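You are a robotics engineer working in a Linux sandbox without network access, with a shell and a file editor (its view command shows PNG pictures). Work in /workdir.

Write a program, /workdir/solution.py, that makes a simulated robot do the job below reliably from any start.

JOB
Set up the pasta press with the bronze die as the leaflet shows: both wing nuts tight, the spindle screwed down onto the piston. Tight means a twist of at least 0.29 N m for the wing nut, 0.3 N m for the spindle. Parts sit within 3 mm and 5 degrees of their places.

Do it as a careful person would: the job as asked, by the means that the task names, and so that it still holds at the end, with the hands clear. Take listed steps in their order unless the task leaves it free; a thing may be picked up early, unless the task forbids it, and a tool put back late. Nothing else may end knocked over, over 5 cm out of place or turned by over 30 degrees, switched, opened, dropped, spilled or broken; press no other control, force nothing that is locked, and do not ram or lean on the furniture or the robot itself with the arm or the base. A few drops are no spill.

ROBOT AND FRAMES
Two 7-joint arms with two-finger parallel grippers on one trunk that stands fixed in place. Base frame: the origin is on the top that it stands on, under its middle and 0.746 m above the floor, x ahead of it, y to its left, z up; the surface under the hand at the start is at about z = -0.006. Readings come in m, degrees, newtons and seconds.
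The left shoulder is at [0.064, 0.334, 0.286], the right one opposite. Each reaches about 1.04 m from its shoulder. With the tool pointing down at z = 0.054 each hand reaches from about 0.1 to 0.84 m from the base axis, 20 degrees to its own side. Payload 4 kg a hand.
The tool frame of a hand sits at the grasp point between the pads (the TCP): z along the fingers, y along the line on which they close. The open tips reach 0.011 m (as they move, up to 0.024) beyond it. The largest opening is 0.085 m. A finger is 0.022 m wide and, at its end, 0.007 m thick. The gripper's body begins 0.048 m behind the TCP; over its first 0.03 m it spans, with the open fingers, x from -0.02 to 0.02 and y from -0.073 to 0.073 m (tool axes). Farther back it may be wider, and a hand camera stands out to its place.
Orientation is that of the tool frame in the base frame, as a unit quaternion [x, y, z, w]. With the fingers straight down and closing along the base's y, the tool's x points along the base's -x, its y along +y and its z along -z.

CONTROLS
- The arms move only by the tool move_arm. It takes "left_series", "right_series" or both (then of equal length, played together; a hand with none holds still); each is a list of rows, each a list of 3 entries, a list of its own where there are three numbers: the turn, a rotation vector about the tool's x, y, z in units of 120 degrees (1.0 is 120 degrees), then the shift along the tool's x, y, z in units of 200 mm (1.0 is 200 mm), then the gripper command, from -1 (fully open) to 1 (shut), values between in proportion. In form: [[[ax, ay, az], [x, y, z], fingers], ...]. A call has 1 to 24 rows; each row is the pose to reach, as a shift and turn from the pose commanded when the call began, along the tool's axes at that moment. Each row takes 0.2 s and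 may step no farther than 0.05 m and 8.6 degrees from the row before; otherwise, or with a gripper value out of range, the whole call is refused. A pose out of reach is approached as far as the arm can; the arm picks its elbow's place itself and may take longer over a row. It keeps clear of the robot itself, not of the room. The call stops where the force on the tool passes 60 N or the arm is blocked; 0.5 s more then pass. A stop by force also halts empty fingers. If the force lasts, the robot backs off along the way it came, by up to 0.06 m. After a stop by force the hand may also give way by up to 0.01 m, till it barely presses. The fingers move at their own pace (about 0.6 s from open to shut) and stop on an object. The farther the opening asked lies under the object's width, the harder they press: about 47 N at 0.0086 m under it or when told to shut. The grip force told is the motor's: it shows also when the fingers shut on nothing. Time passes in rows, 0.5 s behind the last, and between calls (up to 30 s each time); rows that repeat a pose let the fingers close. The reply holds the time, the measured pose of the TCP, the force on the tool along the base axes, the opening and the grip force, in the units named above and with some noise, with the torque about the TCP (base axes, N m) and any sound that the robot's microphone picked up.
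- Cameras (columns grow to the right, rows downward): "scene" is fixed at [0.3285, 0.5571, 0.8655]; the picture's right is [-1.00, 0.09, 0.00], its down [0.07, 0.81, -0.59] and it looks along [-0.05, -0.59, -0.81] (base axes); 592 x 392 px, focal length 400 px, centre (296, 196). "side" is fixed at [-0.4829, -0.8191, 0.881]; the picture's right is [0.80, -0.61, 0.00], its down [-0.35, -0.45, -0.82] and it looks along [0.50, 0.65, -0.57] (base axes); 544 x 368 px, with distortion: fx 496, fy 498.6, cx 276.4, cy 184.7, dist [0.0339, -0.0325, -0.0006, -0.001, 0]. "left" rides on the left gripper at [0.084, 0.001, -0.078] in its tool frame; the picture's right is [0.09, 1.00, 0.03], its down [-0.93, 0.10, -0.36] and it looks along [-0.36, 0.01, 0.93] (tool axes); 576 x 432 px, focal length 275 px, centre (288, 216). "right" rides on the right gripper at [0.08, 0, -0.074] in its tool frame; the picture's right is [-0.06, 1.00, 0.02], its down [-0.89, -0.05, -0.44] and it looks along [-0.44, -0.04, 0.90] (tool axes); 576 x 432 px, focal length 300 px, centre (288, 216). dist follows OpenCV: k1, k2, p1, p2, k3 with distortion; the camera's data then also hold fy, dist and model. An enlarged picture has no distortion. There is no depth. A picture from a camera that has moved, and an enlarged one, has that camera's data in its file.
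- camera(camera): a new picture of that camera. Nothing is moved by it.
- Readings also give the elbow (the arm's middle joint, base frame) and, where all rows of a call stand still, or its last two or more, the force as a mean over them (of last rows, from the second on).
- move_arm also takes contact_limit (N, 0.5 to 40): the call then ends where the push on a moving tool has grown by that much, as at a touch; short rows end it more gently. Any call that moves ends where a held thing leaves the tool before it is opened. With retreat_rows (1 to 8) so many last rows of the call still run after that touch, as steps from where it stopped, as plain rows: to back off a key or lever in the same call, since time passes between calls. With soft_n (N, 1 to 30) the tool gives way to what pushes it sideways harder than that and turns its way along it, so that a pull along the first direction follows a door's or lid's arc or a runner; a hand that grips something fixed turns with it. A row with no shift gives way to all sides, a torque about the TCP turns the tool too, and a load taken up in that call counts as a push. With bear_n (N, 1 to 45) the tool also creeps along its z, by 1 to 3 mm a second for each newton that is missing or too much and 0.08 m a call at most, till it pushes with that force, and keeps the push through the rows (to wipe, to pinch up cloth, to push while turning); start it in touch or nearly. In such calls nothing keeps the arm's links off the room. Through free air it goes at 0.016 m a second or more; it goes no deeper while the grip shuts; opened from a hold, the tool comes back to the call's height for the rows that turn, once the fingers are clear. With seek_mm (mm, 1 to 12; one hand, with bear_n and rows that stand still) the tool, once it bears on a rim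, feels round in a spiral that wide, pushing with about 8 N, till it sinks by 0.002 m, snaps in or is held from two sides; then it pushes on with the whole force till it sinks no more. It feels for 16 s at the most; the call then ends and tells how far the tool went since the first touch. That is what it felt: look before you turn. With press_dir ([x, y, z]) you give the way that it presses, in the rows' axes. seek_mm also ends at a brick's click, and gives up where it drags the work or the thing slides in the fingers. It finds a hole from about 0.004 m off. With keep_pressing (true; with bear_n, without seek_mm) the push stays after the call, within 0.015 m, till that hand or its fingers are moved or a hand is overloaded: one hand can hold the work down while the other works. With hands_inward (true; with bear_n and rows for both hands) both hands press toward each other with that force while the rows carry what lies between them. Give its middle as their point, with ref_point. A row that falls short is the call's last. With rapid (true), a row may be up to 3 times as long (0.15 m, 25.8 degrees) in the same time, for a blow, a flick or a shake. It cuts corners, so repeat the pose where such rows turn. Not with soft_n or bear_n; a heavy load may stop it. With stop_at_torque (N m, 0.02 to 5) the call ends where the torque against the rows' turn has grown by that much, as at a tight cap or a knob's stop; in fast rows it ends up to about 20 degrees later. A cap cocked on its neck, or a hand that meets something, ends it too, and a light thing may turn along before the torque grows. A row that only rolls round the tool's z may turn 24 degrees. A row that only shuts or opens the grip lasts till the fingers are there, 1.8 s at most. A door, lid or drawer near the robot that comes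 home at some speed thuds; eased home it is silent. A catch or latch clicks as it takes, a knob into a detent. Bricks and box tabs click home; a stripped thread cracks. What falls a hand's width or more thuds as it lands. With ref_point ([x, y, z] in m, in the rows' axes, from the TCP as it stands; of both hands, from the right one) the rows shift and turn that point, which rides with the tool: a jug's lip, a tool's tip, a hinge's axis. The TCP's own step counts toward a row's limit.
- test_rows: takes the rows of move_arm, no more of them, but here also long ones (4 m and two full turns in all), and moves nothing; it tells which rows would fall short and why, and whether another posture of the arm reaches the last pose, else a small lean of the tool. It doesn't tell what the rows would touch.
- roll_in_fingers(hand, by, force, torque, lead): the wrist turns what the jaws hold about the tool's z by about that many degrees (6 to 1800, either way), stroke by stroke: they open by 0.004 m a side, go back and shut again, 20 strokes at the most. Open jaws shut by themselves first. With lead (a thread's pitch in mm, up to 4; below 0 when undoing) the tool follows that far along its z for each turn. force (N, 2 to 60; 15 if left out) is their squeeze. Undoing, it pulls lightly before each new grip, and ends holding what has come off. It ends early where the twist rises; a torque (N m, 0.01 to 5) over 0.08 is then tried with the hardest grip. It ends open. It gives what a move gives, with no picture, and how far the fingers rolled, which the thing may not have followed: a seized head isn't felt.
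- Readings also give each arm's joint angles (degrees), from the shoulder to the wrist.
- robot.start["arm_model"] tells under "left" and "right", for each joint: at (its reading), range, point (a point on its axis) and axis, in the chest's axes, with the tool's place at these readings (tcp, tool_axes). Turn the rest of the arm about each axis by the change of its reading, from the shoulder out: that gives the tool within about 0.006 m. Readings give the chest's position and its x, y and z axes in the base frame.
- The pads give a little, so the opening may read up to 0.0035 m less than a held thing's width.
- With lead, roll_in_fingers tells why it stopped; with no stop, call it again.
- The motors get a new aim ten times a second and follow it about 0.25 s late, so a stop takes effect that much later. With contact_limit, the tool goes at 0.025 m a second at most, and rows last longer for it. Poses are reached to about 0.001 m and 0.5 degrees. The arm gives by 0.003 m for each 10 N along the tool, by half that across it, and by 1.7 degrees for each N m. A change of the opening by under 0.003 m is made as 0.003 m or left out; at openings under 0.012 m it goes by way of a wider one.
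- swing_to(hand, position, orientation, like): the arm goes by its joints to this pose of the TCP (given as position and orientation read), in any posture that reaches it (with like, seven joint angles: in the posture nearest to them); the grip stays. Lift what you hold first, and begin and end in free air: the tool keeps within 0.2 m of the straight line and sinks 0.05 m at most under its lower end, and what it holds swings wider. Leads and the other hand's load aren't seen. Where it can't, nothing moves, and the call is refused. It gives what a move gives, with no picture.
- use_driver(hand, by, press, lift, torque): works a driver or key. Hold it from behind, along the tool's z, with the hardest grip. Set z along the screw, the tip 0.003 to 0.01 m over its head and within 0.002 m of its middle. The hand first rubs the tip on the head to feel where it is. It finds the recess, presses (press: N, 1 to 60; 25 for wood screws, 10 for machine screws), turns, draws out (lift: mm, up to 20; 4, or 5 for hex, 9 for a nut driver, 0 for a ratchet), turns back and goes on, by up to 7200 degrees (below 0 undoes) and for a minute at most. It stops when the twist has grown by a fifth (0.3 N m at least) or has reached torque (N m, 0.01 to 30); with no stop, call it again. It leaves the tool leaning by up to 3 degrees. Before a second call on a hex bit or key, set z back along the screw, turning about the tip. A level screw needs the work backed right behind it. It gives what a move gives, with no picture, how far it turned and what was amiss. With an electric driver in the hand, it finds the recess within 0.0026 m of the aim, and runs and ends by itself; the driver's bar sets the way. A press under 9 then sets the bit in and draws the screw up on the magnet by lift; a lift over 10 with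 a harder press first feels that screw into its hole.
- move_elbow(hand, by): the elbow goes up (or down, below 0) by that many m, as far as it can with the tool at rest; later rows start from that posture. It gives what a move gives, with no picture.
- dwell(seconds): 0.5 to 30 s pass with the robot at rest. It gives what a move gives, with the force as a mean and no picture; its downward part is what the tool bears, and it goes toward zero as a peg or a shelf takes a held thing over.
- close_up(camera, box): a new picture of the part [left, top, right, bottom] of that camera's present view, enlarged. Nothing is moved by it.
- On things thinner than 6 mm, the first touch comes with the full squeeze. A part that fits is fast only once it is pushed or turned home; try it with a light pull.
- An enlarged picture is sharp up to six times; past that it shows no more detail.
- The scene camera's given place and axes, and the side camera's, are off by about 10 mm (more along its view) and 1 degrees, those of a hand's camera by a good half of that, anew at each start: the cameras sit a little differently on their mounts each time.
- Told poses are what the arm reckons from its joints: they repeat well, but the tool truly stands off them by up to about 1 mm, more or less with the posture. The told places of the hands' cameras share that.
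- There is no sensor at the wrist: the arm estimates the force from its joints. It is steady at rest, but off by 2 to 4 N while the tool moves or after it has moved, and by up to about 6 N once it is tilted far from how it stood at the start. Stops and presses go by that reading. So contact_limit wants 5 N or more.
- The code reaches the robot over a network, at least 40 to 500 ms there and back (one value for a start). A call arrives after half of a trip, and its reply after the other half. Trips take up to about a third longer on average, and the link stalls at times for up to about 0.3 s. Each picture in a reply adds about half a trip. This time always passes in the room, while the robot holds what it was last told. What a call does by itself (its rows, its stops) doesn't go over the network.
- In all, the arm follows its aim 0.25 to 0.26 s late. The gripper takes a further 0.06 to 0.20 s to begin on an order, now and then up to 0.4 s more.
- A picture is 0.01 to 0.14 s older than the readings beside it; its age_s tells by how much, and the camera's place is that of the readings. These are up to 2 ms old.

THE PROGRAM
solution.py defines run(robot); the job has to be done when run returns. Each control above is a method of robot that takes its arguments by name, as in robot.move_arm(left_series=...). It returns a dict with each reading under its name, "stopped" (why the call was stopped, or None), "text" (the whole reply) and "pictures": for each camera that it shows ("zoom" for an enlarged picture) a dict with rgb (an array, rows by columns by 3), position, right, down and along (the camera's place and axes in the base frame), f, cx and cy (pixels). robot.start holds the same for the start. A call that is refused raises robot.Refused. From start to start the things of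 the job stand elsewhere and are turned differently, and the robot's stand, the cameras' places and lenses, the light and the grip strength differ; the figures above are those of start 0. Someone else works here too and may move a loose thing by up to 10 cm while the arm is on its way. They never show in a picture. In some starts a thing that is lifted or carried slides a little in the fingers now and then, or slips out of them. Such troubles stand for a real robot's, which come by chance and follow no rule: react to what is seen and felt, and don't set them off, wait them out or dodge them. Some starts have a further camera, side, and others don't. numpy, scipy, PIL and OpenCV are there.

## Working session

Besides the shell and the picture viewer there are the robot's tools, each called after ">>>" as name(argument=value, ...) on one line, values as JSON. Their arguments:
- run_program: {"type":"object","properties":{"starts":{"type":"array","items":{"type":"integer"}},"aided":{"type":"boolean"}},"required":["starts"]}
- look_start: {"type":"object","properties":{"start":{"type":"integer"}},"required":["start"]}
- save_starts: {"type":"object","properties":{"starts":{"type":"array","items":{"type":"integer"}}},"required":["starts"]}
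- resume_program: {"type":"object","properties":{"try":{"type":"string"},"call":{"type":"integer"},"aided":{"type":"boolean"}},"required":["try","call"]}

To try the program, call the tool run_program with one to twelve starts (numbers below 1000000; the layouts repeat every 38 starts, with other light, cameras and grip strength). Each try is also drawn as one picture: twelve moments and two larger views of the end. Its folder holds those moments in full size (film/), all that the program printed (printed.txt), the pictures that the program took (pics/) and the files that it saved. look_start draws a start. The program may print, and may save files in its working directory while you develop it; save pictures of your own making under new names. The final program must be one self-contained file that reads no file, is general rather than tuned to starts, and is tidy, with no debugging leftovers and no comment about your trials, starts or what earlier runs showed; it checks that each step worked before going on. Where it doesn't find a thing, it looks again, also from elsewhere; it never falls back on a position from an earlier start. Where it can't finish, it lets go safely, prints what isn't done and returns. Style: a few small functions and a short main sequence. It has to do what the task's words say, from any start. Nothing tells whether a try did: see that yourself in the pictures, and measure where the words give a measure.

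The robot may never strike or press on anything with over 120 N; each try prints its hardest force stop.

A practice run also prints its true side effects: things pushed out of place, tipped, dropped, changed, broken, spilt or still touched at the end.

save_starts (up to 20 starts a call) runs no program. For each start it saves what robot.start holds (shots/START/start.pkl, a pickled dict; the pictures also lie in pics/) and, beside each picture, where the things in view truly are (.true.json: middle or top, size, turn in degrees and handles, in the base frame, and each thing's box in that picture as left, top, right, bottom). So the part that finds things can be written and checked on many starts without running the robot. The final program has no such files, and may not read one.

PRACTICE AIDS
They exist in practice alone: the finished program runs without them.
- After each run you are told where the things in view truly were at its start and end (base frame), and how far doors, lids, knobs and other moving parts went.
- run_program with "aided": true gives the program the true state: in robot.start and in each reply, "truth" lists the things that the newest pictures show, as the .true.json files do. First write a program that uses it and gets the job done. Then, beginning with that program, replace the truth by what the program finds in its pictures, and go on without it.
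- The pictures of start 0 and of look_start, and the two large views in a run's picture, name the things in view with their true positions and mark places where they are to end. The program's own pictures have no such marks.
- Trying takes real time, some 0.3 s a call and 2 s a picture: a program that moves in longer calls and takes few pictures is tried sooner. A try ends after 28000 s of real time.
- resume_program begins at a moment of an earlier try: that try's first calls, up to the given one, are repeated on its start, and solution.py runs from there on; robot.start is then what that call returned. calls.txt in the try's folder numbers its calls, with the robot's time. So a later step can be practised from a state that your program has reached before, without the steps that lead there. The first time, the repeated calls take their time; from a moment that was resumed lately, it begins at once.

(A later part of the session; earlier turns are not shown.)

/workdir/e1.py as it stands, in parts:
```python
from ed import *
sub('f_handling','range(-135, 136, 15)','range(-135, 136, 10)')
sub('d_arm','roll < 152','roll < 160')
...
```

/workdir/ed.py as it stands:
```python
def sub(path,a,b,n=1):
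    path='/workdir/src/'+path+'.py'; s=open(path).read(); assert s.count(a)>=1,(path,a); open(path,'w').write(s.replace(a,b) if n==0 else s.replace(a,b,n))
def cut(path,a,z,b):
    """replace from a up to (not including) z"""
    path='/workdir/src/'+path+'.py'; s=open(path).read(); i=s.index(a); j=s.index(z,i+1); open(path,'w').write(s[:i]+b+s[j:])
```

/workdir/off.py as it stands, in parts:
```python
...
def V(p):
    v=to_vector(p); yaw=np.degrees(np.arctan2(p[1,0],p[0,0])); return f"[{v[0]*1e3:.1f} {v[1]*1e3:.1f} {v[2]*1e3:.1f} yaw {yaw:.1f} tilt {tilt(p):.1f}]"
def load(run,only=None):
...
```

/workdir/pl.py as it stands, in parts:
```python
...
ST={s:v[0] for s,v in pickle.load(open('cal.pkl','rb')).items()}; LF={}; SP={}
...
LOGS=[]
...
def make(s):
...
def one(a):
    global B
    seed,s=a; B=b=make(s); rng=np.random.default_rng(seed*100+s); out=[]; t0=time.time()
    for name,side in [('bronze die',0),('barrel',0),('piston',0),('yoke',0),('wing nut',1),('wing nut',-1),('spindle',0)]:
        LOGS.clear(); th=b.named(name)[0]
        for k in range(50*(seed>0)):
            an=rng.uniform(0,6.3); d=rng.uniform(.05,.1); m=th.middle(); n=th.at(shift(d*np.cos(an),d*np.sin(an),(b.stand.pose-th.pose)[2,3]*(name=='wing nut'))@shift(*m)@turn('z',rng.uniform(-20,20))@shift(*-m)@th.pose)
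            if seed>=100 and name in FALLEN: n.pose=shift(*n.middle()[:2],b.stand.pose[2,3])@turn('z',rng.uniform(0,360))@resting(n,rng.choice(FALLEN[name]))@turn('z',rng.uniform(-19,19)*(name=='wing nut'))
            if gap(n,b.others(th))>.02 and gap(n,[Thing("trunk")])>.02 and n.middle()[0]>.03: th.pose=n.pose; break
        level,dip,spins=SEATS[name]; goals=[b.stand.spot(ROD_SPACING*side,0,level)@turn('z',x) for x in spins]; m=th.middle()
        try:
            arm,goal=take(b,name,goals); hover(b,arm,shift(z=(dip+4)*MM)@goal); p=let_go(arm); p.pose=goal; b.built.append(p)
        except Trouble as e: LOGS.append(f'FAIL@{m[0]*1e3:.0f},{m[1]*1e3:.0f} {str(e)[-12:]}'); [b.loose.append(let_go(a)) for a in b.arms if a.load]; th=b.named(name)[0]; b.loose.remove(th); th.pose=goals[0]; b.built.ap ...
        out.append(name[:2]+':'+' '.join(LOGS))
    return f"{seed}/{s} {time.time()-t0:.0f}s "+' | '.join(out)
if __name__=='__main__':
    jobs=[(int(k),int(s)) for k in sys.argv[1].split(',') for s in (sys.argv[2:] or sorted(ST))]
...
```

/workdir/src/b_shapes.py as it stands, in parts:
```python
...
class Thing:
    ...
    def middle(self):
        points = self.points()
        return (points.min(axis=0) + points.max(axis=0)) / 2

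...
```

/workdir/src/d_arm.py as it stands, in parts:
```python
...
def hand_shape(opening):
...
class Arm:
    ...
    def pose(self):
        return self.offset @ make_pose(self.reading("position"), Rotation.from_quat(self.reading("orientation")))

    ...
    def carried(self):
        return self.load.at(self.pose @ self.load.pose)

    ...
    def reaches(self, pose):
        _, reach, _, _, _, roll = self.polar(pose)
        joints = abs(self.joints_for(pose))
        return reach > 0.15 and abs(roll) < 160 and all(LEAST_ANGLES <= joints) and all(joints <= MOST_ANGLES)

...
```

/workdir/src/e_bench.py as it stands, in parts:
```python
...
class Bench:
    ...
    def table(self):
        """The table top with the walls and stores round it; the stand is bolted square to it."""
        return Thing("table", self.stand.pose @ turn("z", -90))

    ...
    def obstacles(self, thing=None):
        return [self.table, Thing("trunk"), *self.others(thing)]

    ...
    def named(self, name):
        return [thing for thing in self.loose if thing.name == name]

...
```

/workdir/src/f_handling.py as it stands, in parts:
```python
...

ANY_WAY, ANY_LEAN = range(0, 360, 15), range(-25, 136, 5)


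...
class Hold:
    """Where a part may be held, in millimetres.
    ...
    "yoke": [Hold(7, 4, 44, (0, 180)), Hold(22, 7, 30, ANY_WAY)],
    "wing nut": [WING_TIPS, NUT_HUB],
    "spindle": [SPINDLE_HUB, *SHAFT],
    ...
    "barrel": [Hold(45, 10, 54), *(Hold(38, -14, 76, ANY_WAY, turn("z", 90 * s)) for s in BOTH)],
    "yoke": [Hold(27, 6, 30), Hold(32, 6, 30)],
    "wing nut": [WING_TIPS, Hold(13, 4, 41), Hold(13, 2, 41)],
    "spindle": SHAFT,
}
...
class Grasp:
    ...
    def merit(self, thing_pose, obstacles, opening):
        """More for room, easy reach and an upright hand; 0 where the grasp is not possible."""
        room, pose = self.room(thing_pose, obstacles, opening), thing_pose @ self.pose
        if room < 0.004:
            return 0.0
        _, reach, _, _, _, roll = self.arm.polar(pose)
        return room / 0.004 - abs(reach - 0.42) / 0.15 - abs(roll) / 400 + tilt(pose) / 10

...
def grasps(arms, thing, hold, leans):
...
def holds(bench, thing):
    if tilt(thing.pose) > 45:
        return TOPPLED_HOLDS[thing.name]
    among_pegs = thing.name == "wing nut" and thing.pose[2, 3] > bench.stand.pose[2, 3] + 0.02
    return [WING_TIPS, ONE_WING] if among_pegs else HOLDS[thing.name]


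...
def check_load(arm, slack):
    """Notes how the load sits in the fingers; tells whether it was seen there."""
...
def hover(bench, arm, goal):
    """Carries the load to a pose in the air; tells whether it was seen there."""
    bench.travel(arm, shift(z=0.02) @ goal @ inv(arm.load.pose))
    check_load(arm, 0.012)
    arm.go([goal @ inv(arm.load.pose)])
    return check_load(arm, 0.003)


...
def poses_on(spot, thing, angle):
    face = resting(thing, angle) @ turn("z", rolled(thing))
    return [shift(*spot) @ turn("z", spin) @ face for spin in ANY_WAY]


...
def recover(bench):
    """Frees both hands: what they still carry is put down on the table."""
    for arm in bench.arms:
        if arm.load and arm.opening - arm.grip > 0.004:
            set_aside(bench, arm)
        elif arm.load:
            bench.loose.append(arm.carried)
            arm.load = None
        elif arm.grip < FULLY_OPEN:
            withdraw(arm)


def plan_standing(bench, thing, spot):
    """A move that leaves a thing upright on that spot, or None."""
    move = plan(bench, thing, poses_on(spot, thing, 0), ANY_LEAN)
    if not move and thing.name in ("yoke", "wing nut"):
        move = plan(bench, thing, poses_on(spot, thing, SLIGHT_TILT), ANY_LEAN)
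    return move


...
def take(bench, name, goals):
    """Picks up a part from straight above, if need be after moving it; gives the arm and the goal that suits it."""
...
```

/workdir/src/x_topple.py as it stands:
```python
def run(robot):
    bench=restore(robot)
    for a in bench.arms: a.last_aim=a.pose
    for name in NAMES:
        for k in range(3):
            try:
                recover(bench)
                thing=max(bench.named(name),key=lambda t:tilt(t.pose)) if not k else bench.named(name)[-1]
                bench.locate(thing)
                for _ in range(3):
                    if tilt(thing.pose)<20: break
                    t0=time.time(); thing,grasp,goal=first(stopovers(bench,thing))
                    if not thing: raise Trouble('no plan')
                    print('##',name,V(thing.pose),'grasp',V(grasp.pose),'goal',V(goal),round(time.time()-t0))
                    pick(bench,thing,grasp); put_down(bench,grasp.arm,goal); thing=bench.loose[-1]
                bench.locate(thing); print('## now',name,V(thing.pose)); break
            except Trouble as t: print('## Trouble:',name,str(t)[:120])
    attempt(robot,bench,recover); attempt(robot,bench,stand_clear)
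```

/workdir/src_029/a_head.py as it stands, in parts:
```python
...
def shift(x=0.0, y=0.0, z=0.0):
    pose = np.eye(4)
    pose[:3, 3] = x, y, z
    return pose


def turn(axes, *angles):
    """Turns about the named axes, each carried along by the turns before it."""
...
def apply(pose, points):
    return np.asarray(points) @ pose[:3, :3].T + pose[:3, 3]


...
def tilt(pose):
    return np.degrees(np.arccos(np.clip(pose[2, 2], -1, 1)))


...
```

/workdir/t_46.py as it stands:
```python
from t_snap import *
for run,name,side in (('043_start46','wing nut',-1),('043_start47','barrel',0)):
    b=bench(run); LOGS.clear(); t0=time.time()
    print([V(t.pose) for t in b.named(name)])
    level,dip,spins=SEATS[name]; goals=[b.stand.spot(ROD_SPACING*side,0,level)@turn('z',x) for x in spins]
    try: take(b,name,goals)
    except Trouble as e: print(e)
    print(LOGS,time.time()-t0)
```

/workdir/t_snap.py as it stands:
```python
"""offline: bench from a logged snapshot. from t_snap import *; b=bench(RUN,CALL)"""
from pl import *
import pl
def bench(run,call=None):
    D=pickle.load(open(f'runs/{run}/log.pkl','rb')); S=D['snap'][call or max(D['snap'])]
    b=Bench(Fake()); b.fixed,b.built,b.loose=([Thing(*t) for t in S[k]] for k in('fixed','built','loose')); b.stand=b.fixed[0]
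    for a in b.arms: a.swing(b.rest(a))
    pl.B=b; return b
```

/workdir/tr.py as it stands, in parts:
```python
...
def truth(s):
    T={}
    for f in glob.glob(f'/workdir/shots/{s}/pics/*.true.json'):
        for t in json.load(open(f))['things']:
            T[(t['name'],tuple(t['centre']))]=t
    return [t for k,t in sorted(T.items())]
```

View /workdir/v/a.png

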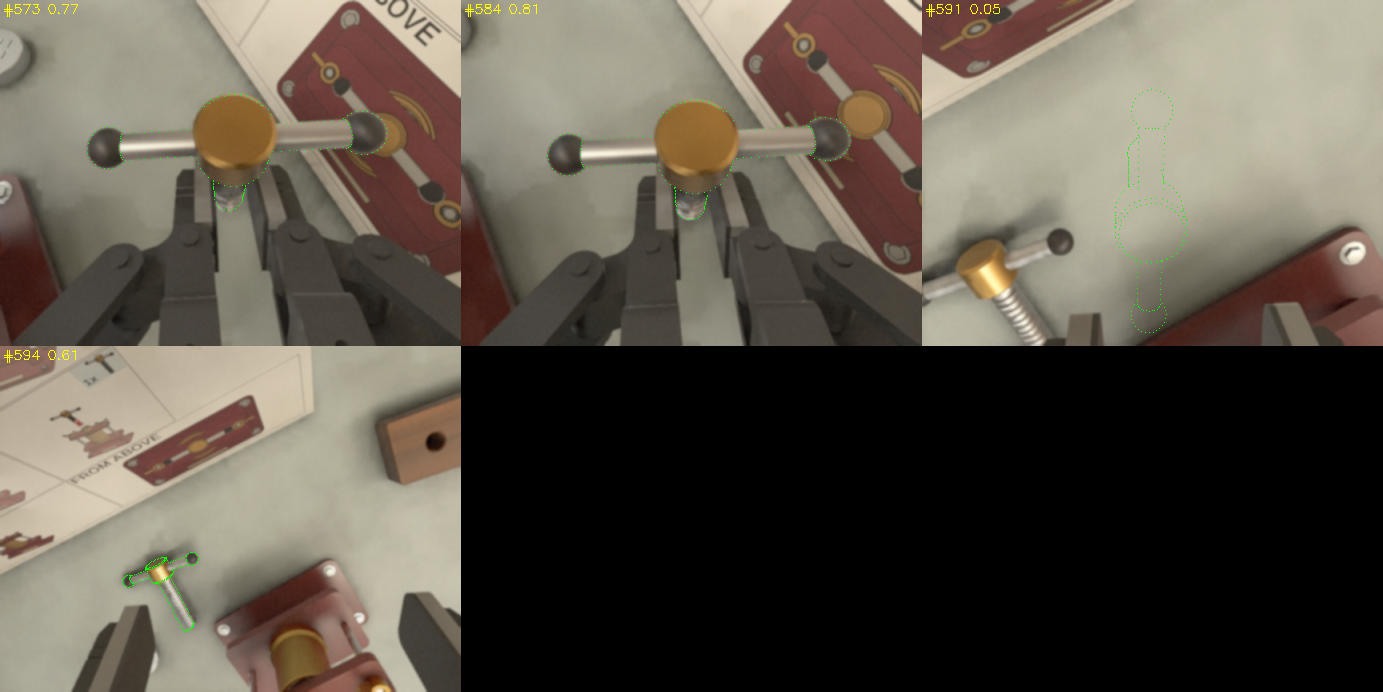

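```bash
cd /workdir && export OMP_NUM_THREADS=1; python3 - <<'E'
from ed import *
f='f_handling'
sub(f,'''    arm.go([goal @ inv(arm.load.pose)])
    return check_load(arm, 0.003)
''','''    for _ in range(3):
        arm.go([goal @ inv(arm.load.pose)])
        seen = check_load(arm, 0.003)
        if tilt(inv(goal) @ arm.carried.pose) < 1.5:
            break
    return seen
''')
sub(f,'arm.opening - arm.grip > 0.004','arm.opening > max(arm.grip + 0.004, MM)')
E
python3 t_46.py; (timeout 500 python3 pl.py 0 | cut -c1-220)
```

```text
['[177.2 -331.0 33.1 yaw 22.4 tilt 0.0]']
['l15', '->41,-30', 'r0'] 4.3264570236206055
['[511.8 618.6 23.1 yaw -78.6 tilt 92.1]']
['l30', '->42,-3T92', 'l37', '->42,0', 'l0'] 19.352928638458252
0/0 15s br:r0 | ba:l0 | pi:l0 | yo:r0w42 | wi:l0 | wi:l0 | sp:r30 ->43,3 l0
0/1 18s br:r0 | ba:l0 | pi:l0 | yo:l0w45 | wi:r5 ->28,27 r0 | wi:r5 ->28,27 r0 | sp:r0
0/2 24s br:r0 | ba:r0 | pi:l0 | yo:r5w44 ->45,0 l0w44 | wi:r0 | wi:r0 | sp:l30 ->24,-23 l0
0/3 36s br:r5 ->42,4 l0 | ba:l0 | pi:l0 | yo:l0w41 | wi:r0 | wi:r0 | sp:r24 ->41,-0T86 l30 ->41,6 l0
0/4 17s br:l0 | ba:r0 (fly 22 stand unreach 4) | pi:r0 | yo:l0w44 | wi:r0 | wi:r0 | sp:l0
0/5 13s br:r0 | ba:l0 | pi:l0 | yo:r0w43 | wi:r0 | wi:r0 | sp:r30 ->14,15 r0
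0/6 24s br:r0 | ba:l0 | pi:l10 ->41,5 l0 | yo:l0w31 | wi:r0 | wi:r0 | sp:l0
0/7 14s br:r0 | ba:(fly 6 trunk unreach 0) r0 | pi:l0 | yo:l0w41 | wi:l0 | wi:r0 | sp:r30 ->45,0 r0
0/8 25s br:l0 | ba:l0 | pi:r0 | yo:r0w45 | wi:l10 ->37,-19 r0 | wi:l10 ->37,-19 r0 | sp:r30 ->40,2 l0
0/9 18s br:l0 | ba:l0 | pi:r0 | yo:r0w41 | wi:r0 | wi:r0 | sp:l30 ->43,1 l0
0/10 18s br:r0 | ba:l15 ->46,7 l0 | pi:l0 | yo:l0w43 | wi:r0 | wi:r0 | sp:r30 ->46,9 l0
0/11 30s br:r5 ->26,29 r0 | ba:r0 | pi:l0 | yo:l0w44 | wi:r0 | wi:r0 | sp:l0 ->18,-20T86 l30 ->25,-20 l0
0/12 15s br:r0 | ba:r0 | pi:r0 | yo:l0w41 | wi:r0 | wi:r5 ->30,15 r0 | sp:r30 ->30,15 r0
0/13 13s br:r0 (fly 14 stand unreach 2) | ba:r0 | pi:l0 | yo:r0w42 | wi:r0 | wi:r0 | sp:l30 ->47,0 l0
0/14 14s br:r0 | ba:l0 | pi:r0 | yo:l0w42 | wi:l0 | wi:r0 | sp:(fly 22 wing nut unreach 1) r30 ->42,0 r0
0/15 25s br:r0 | ba:l0 | pi:l0 | yo:l0w43 | wi:r0 | wi:r0 | sp:r6 ->23,32T86 r30 ->28,27 r0
0/16 13s br:r0 | ba:l0 | pi:r0 | yo:r0w42 | wi:r0 | wi:r0 | sp:r30 ->43,1 r0
0/17 17s br:l0 | ba:r0 | pi:l0 | yo:l10w30 ->28,27 r0w44 | wi:r0 | wi:r0 | sp:r30 ->28,27 r0
0/18 36s br:l0 | ba:r0 | pi:r0 | yo:l0w42 | wi:l0 | wi:r0 | sp:r14 ->39,-4T86 l30 ->43,0 l0
0/19 31s br:r0 | ba:l15 ->42,-1 r0 | pi:l0 | yo:l0w42 | wi:r0 | wi:r0 | sp:r4 ->21,-10T86 l30 ->21,-16 l0
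```

```bash
cd /workdir && export OMP_NUM_THREADS=1; (timeout 1500 python3 pl.py 100,1 > /tmp/pl100.txt 2>&1; grep -c . /tmp/pl100.txt; grep "FAIL\|Error" /tmp/pl100.txt | cut -c1-330)
```

```text
Still running in the background as job /tmp/bash_jobs.1000/f043b8ce2ab3 (pid 13776).
```

```bash
cat /tmp/bash_jobs.1000/f043b8ce2ab3/stdout
```

```text
40
100/1 74s br:r0 | ba:r37 ->28,27 r0 | pi:l10 ->28,27 r0 | yo:l7w31 ->27,28T112 r37w31 ->28,27T22 r0w45 | wi:r0 ->29,26T90 r5 ->18,16 r0 | wi:r15 ->28,27T22 r7 (fly 18 stand unreach 1) | sp:FAIL@433,-310 t be gripped
100/2 101s br:r0 | ba:l42 ->45,0 r0 | pi:l0 | yo:FAIL@255,-426 t be gripped | wi:r0 | wi:r15 ->45,0T22 l1 | sp:l45 ->25,-20T108 l1 ->7,-15T86 l30 ->25,-26 l0
100/3 126s br:r0 | ba:l37 ->41,13 l0 | pi:l0 | yo:l35w28 ->15,-15 l0w41 | wi:r0 | wi:FAIL@457,-367 t be gripped | sp:l45 ->36,2T108 l20 ->12,-11T86 l30 ->41,5 l0
100/6 123s br:r0 | ba:(fly 31 barrel unreach 2) r37 ->41,5 l0 | pi:r10 ->41,5 l0 | yo:FAIL@195,-344 t be gripped | wi:r0 | wi:r15 ->41,5T22 l5 | sp:r45 ->41,-1T108 l30 ->15,-15 l0
100/8 123s br:l0 | ba:l37 ->48,-30 (fly 7 table unreach 0) l25 ->48,-30 (fly 7 table unreach 6) l25 ->48,-30 (fly 7 table unreach 6) l25 ->48,-30 (fly 7 table unreach 6) l25 ->48,-30 (fly 7 table unreach 6) FAIL@384,246 t be gripped | pi:r0 | yo:l37w31 ->37,-19T22 r0w45 | wi:r30 ->37,-19T22 r2 | wi:FAIL@267,-402 t be gripped | s
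100/13 170s br:r0 (fly 14 stand unreach 3) | ba:r18 ->48,5T92 l37 ->48,9 l0 | pi:r0 | yo:r7w29 ->46,-1T90 l15w29 ->47,0T22 l0w42 | wi:r0 | wi:FAIL@233,-320 t be gripped | sp:r45 ->45,-6T108 l20 ->44,6T86 l30 ->47,0 l0
100/14 52s br:r0 | ba:l0 | pi:r0 | yo:l35w28 ->42,1 l0w42 | wi:r0 | wi:l0 ->41,2T90 r15 ->42,1T22 l3 | sp:FAIL@344,67 t be gripped
100/15 21s br:r0 | ba:r37 ->27,25 r0 | pi:l0 | yo:l35w29 ->38,29T22 l0w43 | wi:r0 | wi:r15 ->28,27T22 r3 | sp:FAIL@320,-289 t be gripped
100/16 131s br:r0 | ba:l12 ->23,30T92 r37 ->25,28 r0 | pi:l0 | yo:l7w28 ->43,1T90 r35w28 ->43,0 r0w42 | wi:r0 | wi:FAIL@553,-204 t be gripped | sp:FAIL@87,-169 t be gripped
100/17 122s br:l0 | ba:l37 ->44,0 l0 | pi:r0 | yo:r37w30 ->28,27T22 r0w44 | wi:r0 | wi:FAIL@494,-259 t be gripped | sp:r45 ->28,21T108 r0 ->22,10T86 r30 ->28,27 r0
100/18 92s br:l0 | ba:l37 ->45,-1 r0 | pi:r0 | yo:r35w29 ->45,-1 (fly 7 spindle unreach 0) r0w42 | wi:r0 | wi:FAIL@173,-402 t be gripped | sp:FAIL@438,34 t be gripped
100/19 27s br:r0 | ba:l37 ->42,-1 r0 | pi:l5 ->42,-1 r0 | yo:l15w29 ->19,-15T22 l0w42 | wi:r0 | wi:l15 ->21,-16T22 l1 | sp:FAIL@89,173 t be gripped
1/8 15s br:l0 | ba:l0 | pi:r0 | yo:r0w45 | wi:l0 (fly 18 stand unreach 1) | wi:FAIL@135,-452 t be gripped | sp:r40 ->40,-30 r0
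1/10 21s br:r0 | ba:l5 ->46,7 l0 | pi:l0 | yo:l0w43 | wi:r0 | wi:FAIL@492,-320 t be gripped | sp:r30 ->46,7 l0
1/11 32s br:l15 ->26,29 r0 | ba:l0 | pi:l0 | yo:l0w44 | wi:r0 | wi:FAIL@584,-305 t be gripped | sp:l0 ->23,-35T86 l30 ->25,-20 l0
1/16 41s br:r0 (fly 14 stand unreach 3) | ba:l0 | pi:l0 | yo:l0w42 | wi:r0 | wi:l0 | sp:FAIL@132,-250 t be gripped
1/17 51s br:l0 | ba:r0 | pi:l0 | yo:r10w44 ->28,27 r0w44 | wi:l0 (fly 18 stand unreach 2) | wi:r10 ->28,27 r0 | sp:FAIL@558,-288 t be gripped
```

```bash
cd /workdir && export OMP_NUM_THREADS=1; cat > t_why.py <<'E'
from pl import *
import pl, collections
_take=take
def take2(b,name,goals):
    if name[:2] not in WANT:
        t=b.named(name)[0]; b.loose.remove(t); t.pose=goals[0]; b.built.append(t); raise Skip
    try: return _take(b,name,goals)
    except Trouble:
        for t in b.named(name):
            ob=b.obstacles(t); c=collections.Counter()
            for h in holds(b,t):
                for g in grasps(b.arms,t,h,ANY_LEAN):
                    p=t.pose@g.pose
                    if not g.arm.reaches(p): c['reach']+=1
                    elif g.merit(t.pose,ob,g.opening): c['ok']+=1
                    else:
                        d,n=min((gap(hand_shape(g.opening).at(p),[o]),o.name) for o in ob); c[n if d<.004 else 'way']+=1
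            LOGS.append(f"\n    WHY {t.name} {V(t.pose)} rel{apply(inv(b.table.pose),t.middle()).round(2)} {dict(c)}\n")
        raise
class Skip(Exception): pass
src=open('pl.py').read(); src=src[src.index('def one'):src.index("if __name__")].replace('take(b','take2(b').replace('        except Trouble as e','        except Skip: continue\n        except Trouble as e').replace('global B\n','global B,WANT\n').replace('seed,s=a; B=b=make(s)','seed,s,WANT=a; pl.B=b=make(s)')
exec(src)
if __name__=='__main__':
    for r in Pool(2).imap(one,[(int(a.split('/')[0]),int(a.split('/')[1]),a.split('/')[2]) for a in sys.argv[1:]]): print(r,flush=True)
E
python3 - <<'E'
from pl import *
for s in sorted(ST):
    b=make(s)
    for t in truth(s):
        if t['name']=='flour bag':
            c=apply(inv(b.table.pose),t['centre']); 
            if c[1]>-.52: print(s,(c[:2]*1e3).round(),t['size'],end=' | ')
E
timeout 560 python3 t_why.py 100/1/sp 100/2/yo 100/6/yo 100/8/wi 100/13/wi 100/14/sp 100/15/sp 100/16/sp 100/18/wisp 100/19/sp 1/8/wi 1/10/wi 1/16/sp | grep -o "^[0-9]*/[0-9]*\|WHY.*" 
```

```text
100/1
WHY spindle [372.5 -226.0 90.9 yaw -109.6 tilt 180.0] rel[ 0.11 -0.15  0.05] {'reach': 16, 'leaflet': 6, 'wing nut': 2}
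100/2
WHY yoke [256.1 -434.5 16.0 yaw -173.0 tilt 112.0] rel[-0.07 -0.44  0.02] {'reach': 36}
100/6
WHY yoke [200.4 -346.4 25.4 yaw -113.9 tilt 112.0] rel[-0.06 -0.42  0.02] {'trunk': 19, 'reach': 19}
100/8
WHY wing nut [278.4 -401.0 6.7 yaw -88.0 tilt 90.0] rel[ 0.03 -0.42  0.01] {'reach': 126}
100/13
WHY wing nut [238.6 -331.7 -1.9 yaw -159.2 tilt 90.0] rel[-0.06 -0.31  0.01] {'reach': 120, 'table': 6}
100/14
WHY spindle [415.6 105.6 84.3 yaw -119.7 tilt 180.0] rel[0.18 0.07 0.04] {'reach': 8, 'table': 3, 'way': 5, 'leaflet': 8}
100/15
WHY spindle [224.8 -219.7 82.6 yaw 105.3 tilt 180.0] rel[-0.07 -0.17  0.04] {'table': 2, 'trunk': 6, 'reach': 6, 'block': 4, 'way': 6}
100/16
WHY spindle [87.2 -169.3 82.3 yaw -135.4 tilt 180.0] rel[-0.16 -0.22  0.04] {'reach': 16, 'trunk': 6, 'way': 2}
100/18
WHY wing nut [183.9 -399.1 6.1 yaw -81.1 tilt 90.0] rel[-0.07 -0.41  0.01] {'reach': 126}
WHY spindle [438.1 33.6 83.7 yaw -79.8 tilt 180.0] rel[0.15 0.05 0.04] {'reach': 18, 'table': 4, 'leaflet': 2}
100/19
WHY spindle [89.5 172.9 81.7 yaw -20.5 tilt 180.0] rel[-0.18  0.09  0.04] {'trunk': 6, 'reach': 18}
1/8
WHY wing nut [134.5 -451.9 -2.0 yaw 159.4 tilt 0.0] rel[-0.11 -0.47  0.01] {'trunk': 12, 'reach': 119, 'way': 4, 'table': 1}
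1/10
WHY wing nut [491.8 -320.2 -2.0 yaw 15.2 tilt 0.0] rel[ 0.22 -0.41  0.01] {'reach': 84, 'table': 50, 'block': 2}
1/16
WHY spindle [170.1 -292.4 3.7 yaw -144.3 tilt 85.5] rel[-0.1  -0.3   0.01] {'trunk': 22, 'reach': 46}Traceback (most recent call last):
  File "<stdin>", line 7, in <module>
KeyError: 'size'
```

```bash
cd /workdir && export OMP_NUM_THREADS=1; python3 - <<'E'
from ed import *
f='f_handling'
sub(f,'ANY_WAY, ANY_LEAN = range(0, 360, 15), range(-25, 136, 5)\n','''ANY_WAY = range(0, 360, 15)

# Leans of the hand from a part's axis: all of them, and those at which the camera sees the part's top.
ANY_LEAN, LEANS_IN_SIGHT = range(-135, 136, 5), range(-25, 136, 5)
''')
sub(f,'poses_on(spot, thing, 0), ANY_LEAN)','poses_on(spot, thing, 0), LEANS_IN_SIGHT if thing.name == "spindle" else ANY_LEAN)')
sub(f,'"wing nut": [WING_TIPS, NUT_HUB],','"wing nut": [WING_TIPS, NUT_HUB, ONE_WING],')
s=open('pl.py').read()
s=s.replace("            if seed>=100 and","            if 50<=seed<100: n=th.at(shift(*m)@shift(*rng.uniform(-.02,.02,2)*(name!='wing nut'))@turn('z',rng.uniform(0,360))@shift(*-m))\n            if 50<=seed<100 and name=='wing nut': th.pose=n.pose; break\n            if seed>=100 and").replace("rng.choice(FALLEN[name])","rng.choice(FALLEN[name]) if name!='spindle' else 85.5")
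open('pl.py','w').write(s)
from pl import *
for s in sorted(ST):
    b=make(s)
    for t in truth(s):
        if t['name']=='flour bag':
            c=apply(inv(b.table.pose),t['centre']); 
            if c[1]>-.52: print(s,(c[:2]*1e3).round(),end=' | ')
print(t)
E
timeout 560 python3 t_why.py 100/2/yo 100/6/yo 100/8/wi 100/13/wi 100/18/wi 1/8/wi 1/10/wi 1/16/sp | grep -o "^[0-9]*/[0-9]*.*\|WHY.*" 
```

```text
0 [ 347. -457.] | 1 [ 352. -431.] | 6 [ 354. -426.] | 8 [ 330. -408.] | 9 [ 328. -426.] | 10 [ 406. -417.] | 12 [ 355. -384.] | 17 [ 375. -381.] | 18 [ 379. -410.] | {'name': 'yoke', 'centre': [0.156, -0.177, 0.01], 'size': [0.13, 0.042, 0.029], 'yaw': -152.0, 'tilt': 0, 'foot_top_z': [-0.004, 0.024]}
100/2 29s yo:l17w30 ->46,-1T90 r15w30 ->45,-0T22 (fly 5 leaflet unreach 0) l0w44
100/6 150s yo:
WHY yoke [200.4 -346.4 25.4 yaw -113.9 tilt 112.0] rel[-0.06 -0.42  0.02] {'trunk': 38, 'reach': 38}
100/8 56s wi:r30 ->37,-19T22 r2 | wi:r10 ->38,-18T90 l35 ->37,-19 r0
100/13 6s wi:r0 | wi:l25 ->47,0T22 l6
100/18 145s wi:r0 | wi:
WHY wing nut [183.9 -399.1 6.1 yaw -81.1 tilt 90.0] rel[-0.07 -0.41  0.01] {'reach': 240, 'table': 1, 'block': 11}
1/8 5s wi:l0 (fly 18 stand unreach 1) | wi:r30 ->37,-19 r0
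1/10 10s wi:r0 | wi:
WHY wing nut [491.8 -320.2 -2.0 yaw 15.2 tilt 0.0] rel[ 0.22 -0.41  0.01] {'reach': 152, 'table': 76, 'block': 8}
1/16 38s sp:
WHY spindle [170.1 -292.4 3.7 yaw -144.3 tilt 85.5] rel[-0.1  -0.3   0.01] {'reach': 90, 'table': 2, 'trunk': 44}
```

```bash
cd /workdir && export OMP_NUM_THREADS=1; python3 - <<'E'
from ed import *
f='f_handling'
sub(f,'"yoke": [Hold(27, 6, 30), Hold(32, 6, 30)],','"yoke": [Hold(27, 6, 30), Hold(32, 6, 30), Hold(32, 4, 30, (70, 110, 250, 290))],')
sub(f,'    "spindle": SHAFT,','    "spindle": [*SHAFT, Hold(50, 3, 15, (78, 102, 258, 282))],')
E
timeout 200 python3 t_why.py 100/6/yo 1/16/sp | grep -o "^[0-9]*/[0-9]*.*\|WHY.*"; (timeout 1500 python3 pl.py 50,51 > /tmp/pl50.txt 2>&1; grep -c . /tmp/pl50.txt; grep "FAIL\|Error" /tmp/pl50.txt | cut -c1-330)
```

```text
100/6 177s yo:
WHY yoke [200.4 -346.4 25.4 yaw -113.9 tilt 112.0] rel[-0.06 -0.42  0.02] {'trunk': 56, 'reach': 76}
1/16 21s sp:l16 ->47,-4T86 r30 ->43,0 r0
Still running in the background as job /tmp/bash_jobs.1000/2b67e1a18fb0 (pid 14234).
```

```bash
cd /workdir; cat /tmp/bash_jobs.1000/2b67e1a18fb0/stdout | tail -30; echo ----; cat /tmp/bash_jobs.1000/2b67e1a18fb0/stderr | tail; echo ---; wc -l /tmp/pl50.txt; grep "FAIL\|Error" /tmp/pl50.txt
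```

```text
50/8 26s br:l0 | ba:r0 | pi:r0 | yo:FAIL@699,-112 t be gripped | wi:(fly 5 table unreach 0) r0 | wi:r0 | sp:FAIL@162,353 t be gripped
50/9 30s br:l0 | ba:r0 | pi:FAIL@634,146 t be gripped | yo:r0w41 | wi:l0 | wi:r0 | sp:l0
50/10 16s br:r0 | ba:l0 | pi:FAIL@1019,249 t be gripped | yo:r0w29 | wi:r0 | wi:FAIL@1602,-235 t be gripped | sp:r20 ->22,-17 l0
50/11 26s br:l0 | ba:r0 | pi:FAIL@444,852 t be gripped | yo:r0w44 | wi:l0 | wi:l0 | sp:r0
50/12 21s br:FAIL@730,-368 t be gripped | ba:r0 | pi:l0 | yo:l0w41 | wi:r0 | wi:r0 | sp:r0
50/13 30s br:FAIL@595,648 t be gripped | ba:r0 | pi:l0 | yo:r5w42 ->47,0 l0w42 | wi:r0 | wi:FAIL@0,-24 t be gripped | sp:r0
50/14 13s br:r0 | ba:r0 | pi:r0 | yo:l0w28 | wi:FAIL@-100,-275 no clear way | wi:l0 | sp:l20 ->42,1 l0
50/15 19s br:l0 | ba:l15 ->27,25 r0 | pi:FAIL@1030,290 t be gripped | yo:r5w43 ->28,27 r0w43 | wi:r0 | wi:FAIL@1047,-232 t be gripped | sp:FAIL@664,-195 t be gripped
50/16 49s br:l0 | ba:FAIL@399,961 no clear way | pi:FAIL@690,-83 t be gripped | yo:FAIL@743,167 t be gripped | wi:r0 | wi:r0 | sp:r0
50/17 48s br:FAIL@813,837 t be gripped | ba:l0 | pi:FAIL@374,589 t be gripped | yo:FAIL@575,-580 t be gripped | wi:r0 | wi:FAIL@-146,-358 no clear way | sp:r0
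50/19 31s br:l0 | ba:r0 | pi:FAIL@669,-3 t be gripped | yo:r0w29 | wi:r0 | wi:FAIL@3,-432 t be gripped | sp:l0
51/0 39s br:r0 | ba:FAIL@401,822 t be gripped | pi:l0 | yo:FAIL@625,219 t be gripped | wi:l0 | wi:r50 ->43,3 FAIL@408,-538 no clear way | sp:l0
51/1 26s br:FAIL@845,21 t be gripped | ba:FAIL@790,22 t be gripped | pi:r0 | yo:l0w45 | wi:r5 ->28,27 r0 | wi:FAIL@1517,-666 t be gripped | sp:r0
51/2 37s br:FAIL@618,161 t be gripped | ba:r0 (fly 22 stand unreach 1) | pi:l0 | yo:FAIL@682,-621 t be gripped | wi:r0 | wi:FAIL@827,-1196 t be gripped | sp:l45 ->24,-23 l0
51/4 39s br:FAIL@770,-80 t be gripped | ba:FAIL@725,413 t be gripped | pi:r5 ->45,2 l0 | yo:l0w44 | wi:r0 | wi:FAIL@623,-654 t be gripped | sp:r0
51/5 27s br:l15 ->14,15 r0 | ba:FAIL@790,860 t be gripped | pi:FAIL@814,593 t be gripped | yo:r0w43 | wi:r0 | wi:FAIL@595,-256 t be gripped | sp:r0
51/6 35s br:l25 ->16,-10 l0 | ba:FAIL@757,74 t be gripped | pi:FAIL@690,469 t be gripped | yo:r0w45 | wi:r0 | wi:FAIL@1402,-834 t be gripped | sp:FAIL@659,-275 t be gripped
51/7 22s br:l0 | ba:l0 | pi:FAIL@907,579 t be gripped | yo:l10w28 ->25,29T22 r0w41 | wi:l0 | wi:FAIL@687,-240 t be gripped | sp:l0
51/8 29s br:l0 | ba:FAIL@592,-148 t be gripped | pi:r0 | yo:r0w45 | wi:r0 | wi:r0 | sp:l0
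51/9 21s br:FAIL@484,754 t be gripped | ba:r0 | pi:l0 | yo:r0w41 | wi:r0 | wi:FAIL@1099,-1393 t be gripped | sp:r0
51/10 27s br:r0 | ba:FAIL@44,960 no clear way | pi:FAIL@371,832 t be gripped | yo:l0w29 | wi:r0 | wi:FAIL@652,770 t be gripped | sp:FAIL@612,-365 t be gripped
51/11 10s br:l0 | ba:l0 | pi:FAIL@896,690 t be gripped | yo:l0w44 | wi:r0 | wi:FAIL@1684,-834 t be gripped | sp:r0
51/12 22s br:FAIL@751,70 t be gripped | ba:l0 | pi:l0 | yo:r0w28 | wi:r5 ->30,15 r0 | wi:r0 | sp:FAIL@980,-207 t be gripped
51/13 26s br:l30 ->48,9 l0 | ba:r0 | pi:l0 | yo:FAIL@628,-419 t be gripped | wi:l0 | wi:l0 | sp:r0
51/14 16s br:r0 | ba:r0 | pi:l0 | yo:r0w28 | wi:l0 | wi:r30 ->42,1 l0 | sp:FAIL@669,53 t be gripped
51/15 21s br:FAIL@808,103 t be gripped | ba:r0 | pi:FAIL@412,819 no clear way | yo:r5w43 ->28,27 r0w43 | wi:r0 | wi:r45 ->28,27 r0 | sp:FAIL@684,-255 t be gripped
51/16 33s br:FAIL@589,247 t be gripped | ba:r0 | pi:l0 | yo:r0w42 | wi:r0 | wi:FAIL@446,-681 t be gripped | sp:r0
51/17 34s br:FAIL@268,842 no clear way | ba:l0 | pi:FAIL@579,-124 t be gripped | yo:r0w44 | wi:r0 | wi:l20 ->28,27 r0 | sp:FAIL@928,103 t be gripped
51/18 12s br:r0 | ba:l0 | pi:r0 | yo:r0w42 | wi:r0 | wi:FAIL@646,-685 t be gripped | sp:l0
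51/19 28s br:r0 | ba:FAIL@643,197 t be gripped | pi:l0 | yo:l10w29 ->19,-15 l0w42 | wi:r0 | wi:FAIL@944,346 t be gripped | sp:r0
----
---
40 /tmp/pl50.txt
50/0 23s br:r0 | ba:FAIL@843,595 t be gripped | pi:(fly 6 table unreach 0) l0 | yo:r10w42 ->43,3 l0w42 | wi:l0 | wi:FAIL@1238,-50 t be gripped | sp:FAIL@528,-546 t be gripped
50/1 29s br:FAIL@817,93 t be gripped | ba:FAIL@859,389 t be gripped | pi:l20 ->28,27 r0 | yo:l0w45 | wi:l0 | wi:r0 | sp:FAIL@853,-419 t be gripped
50/2 39s br:FAIL@576,66 t be gripped | ba:r0 | pi:l0 | yo:FAIL@794,-314 t be gripped | wi:r0 | wi:FAIL@1523,396 t be gripped | sp:l0
50/3 50s br:FAIL@50,778 t be gripped | ba:FAIL@689,388 t be gripped | pi:FAIL@164,806 t be gripped | yo:l0w41 | wi:l0 | wi:FAIL@670,20 t be gripped | sp:l0
50/4 22s br:FAIL@750,-140 t be gripped | ba:l0 | pi:r0 | yo:l0w44 | wi:r0 | wi:FAIL@722,-549 t be gripped | sp:r0
50/5 29s br:l0 | ba:FAIL@510,884 no clear way | pi:FAIL@89,781 t be gripped | yo:l0w43 | wi:r0 | wi:r0 | sp:r0
50/6 30s br:r0 | ba:FAIL@769,-40 t be gripped | pi:FAIL@127,764 t be gripped | yo:r0w45 | wi:r0 | wi:FAIL@1217,-189 t be gripped | sp:r0
50/7 30s br:l10 ->43,6 l0 | ba:l0 | pi:FAIL@333,814 t be gripped | yo:(fly 7 trunk unreach 0) l0w41 | wi:r0 | wi:r0 | sp:FAIL@655,-363 t be gripped
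50/8 26s br:l0 | ba:r0 | pi:r0 | yo:FAIL@699,-112 t be gripped | wi:(fly 5 table unreach 0) r0 | wi:r0 | sp:FAIL@162,353 t be gripped
50/9 30s br:l0 | ba:r0 | pi:FAIL@634,146 t be gripped | yo:r0w41 | wi:l0 | wi:r0 | sp:l0
50/10 16s br:r0 | ba:l0 | pi:FAIL@1019,249 t be gripped | yo:r0w29 | wi:r0 | wi:FAIL@1602,-235 t be gripped | sp:r20 ->22,-17 l0
50/11 26s br:l0 | ba:r0 | pi:FAIL@444,852 t be gripped | yo:r0w44 | wi:l0 | wi:l0 | sp:r0
50/12 21s br:FAIL@730,-368 t be gripped | ba:r0 | pi:l0 | yo:l0w41 | wi:r0 | wi:r0 | sp:r0
50/13 30s br:FAIL@595,648 t be gripped | ba:r0 | pi:l0 | yo:r5w42 ->47,0 l0w42 | wi:r0 | wi:FAIL@0,-24 t be gripped | sp:r0
50/14 13s br:r0 | ba:r0 | pi:r0 | yo:l0w28 | wi:FAIL@-100,-275 no clear way | wi:l0 | sp:l20 ->42,1 l0
50/15 19s br:l0 | ba:l15 ->27,25 r0 | pi:FAIL@1030,290 t be gripped | yo:r5w43 ->28,27 r0w43 | wi:r0 | wi:FAIL@1047,-232 t be gripped | sp:FAIL@664,-195 t be gripped
50/16 49s br:l0 | ba:FAIL@399,961 no clear way | pi:FAIL@690,-83 t be gripped | yo:FAIL@743,167 t be gripped | wi:r0 | wi:r0 | sp:r0
50/17 48s br:FAIL@813,837 t be gripped | ba:l0 | pi:FAIL@374,589 t be gripped | yo:FAIL@575,-580 t be gripped | wi:r0 | wi:FAIL@-146,-358 no clear way | sp:r0
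50/19 31s br:l0 | ba:r0 | pi:FAIL@669,-3 t be gripped | yo:r0w29 | wi:r0 | wi:FAIL@3,-432 t be gripped | sp:l0
51/0 39s br:r0 | ba:FAIL@401,822 t be gripped | pi:l0 | yo:FAIL@625,219 t be gripped | wi:l0 | wi:r50 ->43,3 FAIL@408,-538 no clear way | sp:l0
51/1 26s br:FAIL@845,21 t be gripped | ba:FAIL@790,22 t be gripped | pi:r0 | yo:l0w45 | wi:r5 ->28,27 r0 | wi:FAIL@1517,-666 t be gripped | sp:r0
51/2 37s br:FAIL@618,161 t be gripped | ba:r0 (fly 22 stand unreach 1) | pi:l0 | yo:FAIL@682,-621 t be gripped | wi:r0 | wi:FAIL@827,-1196 t be gripped | sp:l45 ->24,-23 l0
51/4 39s br:FAIL@770,-80 t be gripped | ba:FAIL@725,413 t be gripped | pi:r5 ->45,2 l0 | yo:l0w44 | wi:r0 | wi:FAIL@623,-654 t be gripped | sp:r0
51/5 27s br:l15 ->14,15 r0 | ba:FAIL@790,860 t be gripped | pi:FAIL@814,593 t be gripped | yo:r0w43 | wi:r0 | wi:FAIL@595,-256 t be gripped | sp:r0
51/6 35s br:l25 ->16,-10 l0 | ba:FAIL@757,74 t be gripped | pi:FAIL@690,469 t be gripped | yo:r0w45 | wi:r0 | wi:FAIL@1402,-834 t be gripped | sp:FAIL@659,-275 t be gripped
51/7 22s br:l0 | ba:l0 | pi:FAIL@907,579 t be gripped | yo:l10w28 ->25,29T22 r0w41 | wi:l0 | wi:FAIL@687,-240 t be gripped | sp:l0
51/8 29s br:l0 | ba:FAIL@592,-148 t be gripped | pi:r0 | yo:r0w45 | wi:r0 | wi:r0 | sp:l0
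51/9 21s br:FAIL@484,754 t be gripped | ba:r0 | pi:l0 | yo:r0w41 | wi:r0 | wi:FAIL@1099,-1393 t be gripped | sp:r0
51/10 27s br:r0 | ba:FAIL@44,960 no clear way | pi:FAIL@371,832 t be gripped | yo:l0w29 | wi:r0 | wi:FAIL@652,770 t be gripped | sp:FAIL@612,-365 t be gripped
51/11 10s br:l0 | ba:l0 | pi:FAIL@896,690 t be gripped | yo:l0w44 | wi:r0 | wi:FAIL@1684,-834 t be gripped | sp:r0
51/12 22s br:FAIL@751,70 t be gripped | ba:l0 | pi:l0 | yo:r0w28 | wi:r5 ->30,15 r0 | wi:r0 | sp:FAIL@980,-207 t be gripped
51/13 26s br:l30 ->48,9 l0 | ba:r0 | pi:l0 | yo:FAIL@628,-419 t be gripped | wi:l0 | wi:l0 | sp:r0
51/14 16s br:r0 | ba:r0 | pi:l0 | yo:r0w28 | wi:l0 | wi:r30 ->42,1 l0 | sp:FAIL@669,53 t be gripped
51/15 21s br:FAIL@808,103 t be gripped | ba:r0 | pi:FAIL@412,819 no clear way | yo:r5w43 ->28,27 r0w43 | wi:r0 | wi:r45 ->28,27 r0 | sp:FAIL@684,-255 t be gripped
51/16 33s br:FAIL@589,247 t be gripped | ba:r0 | pi:l0 | yo:r0w42 | wi:r0 | wi:FAIL@446,-681 t be gripped | sp:r0
51/17 34s br:FAIL@268,842 no clear way | ba:l0 | pi:FAIL@579,-124 t be gripped | yo:r0w44 | wi:r0 | wi:l20 ->28,27 r0 | sp:FAIL@928,103 t be gripped
51/18 12s br:r0 | ba:l0 | pi:r0 | yo:r0w42 | wi:r0 | wi:FAIL@646,-685 t be gripped | sp:l0
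51/19 28s br:r0 | ba:FAIL@643,197 t be gripped | pi:l0 | yo:l10w29 ->19,-15 l0w42 | wi:r0 | wi:FAIL@944,346 t be gripped | sp:r0
```

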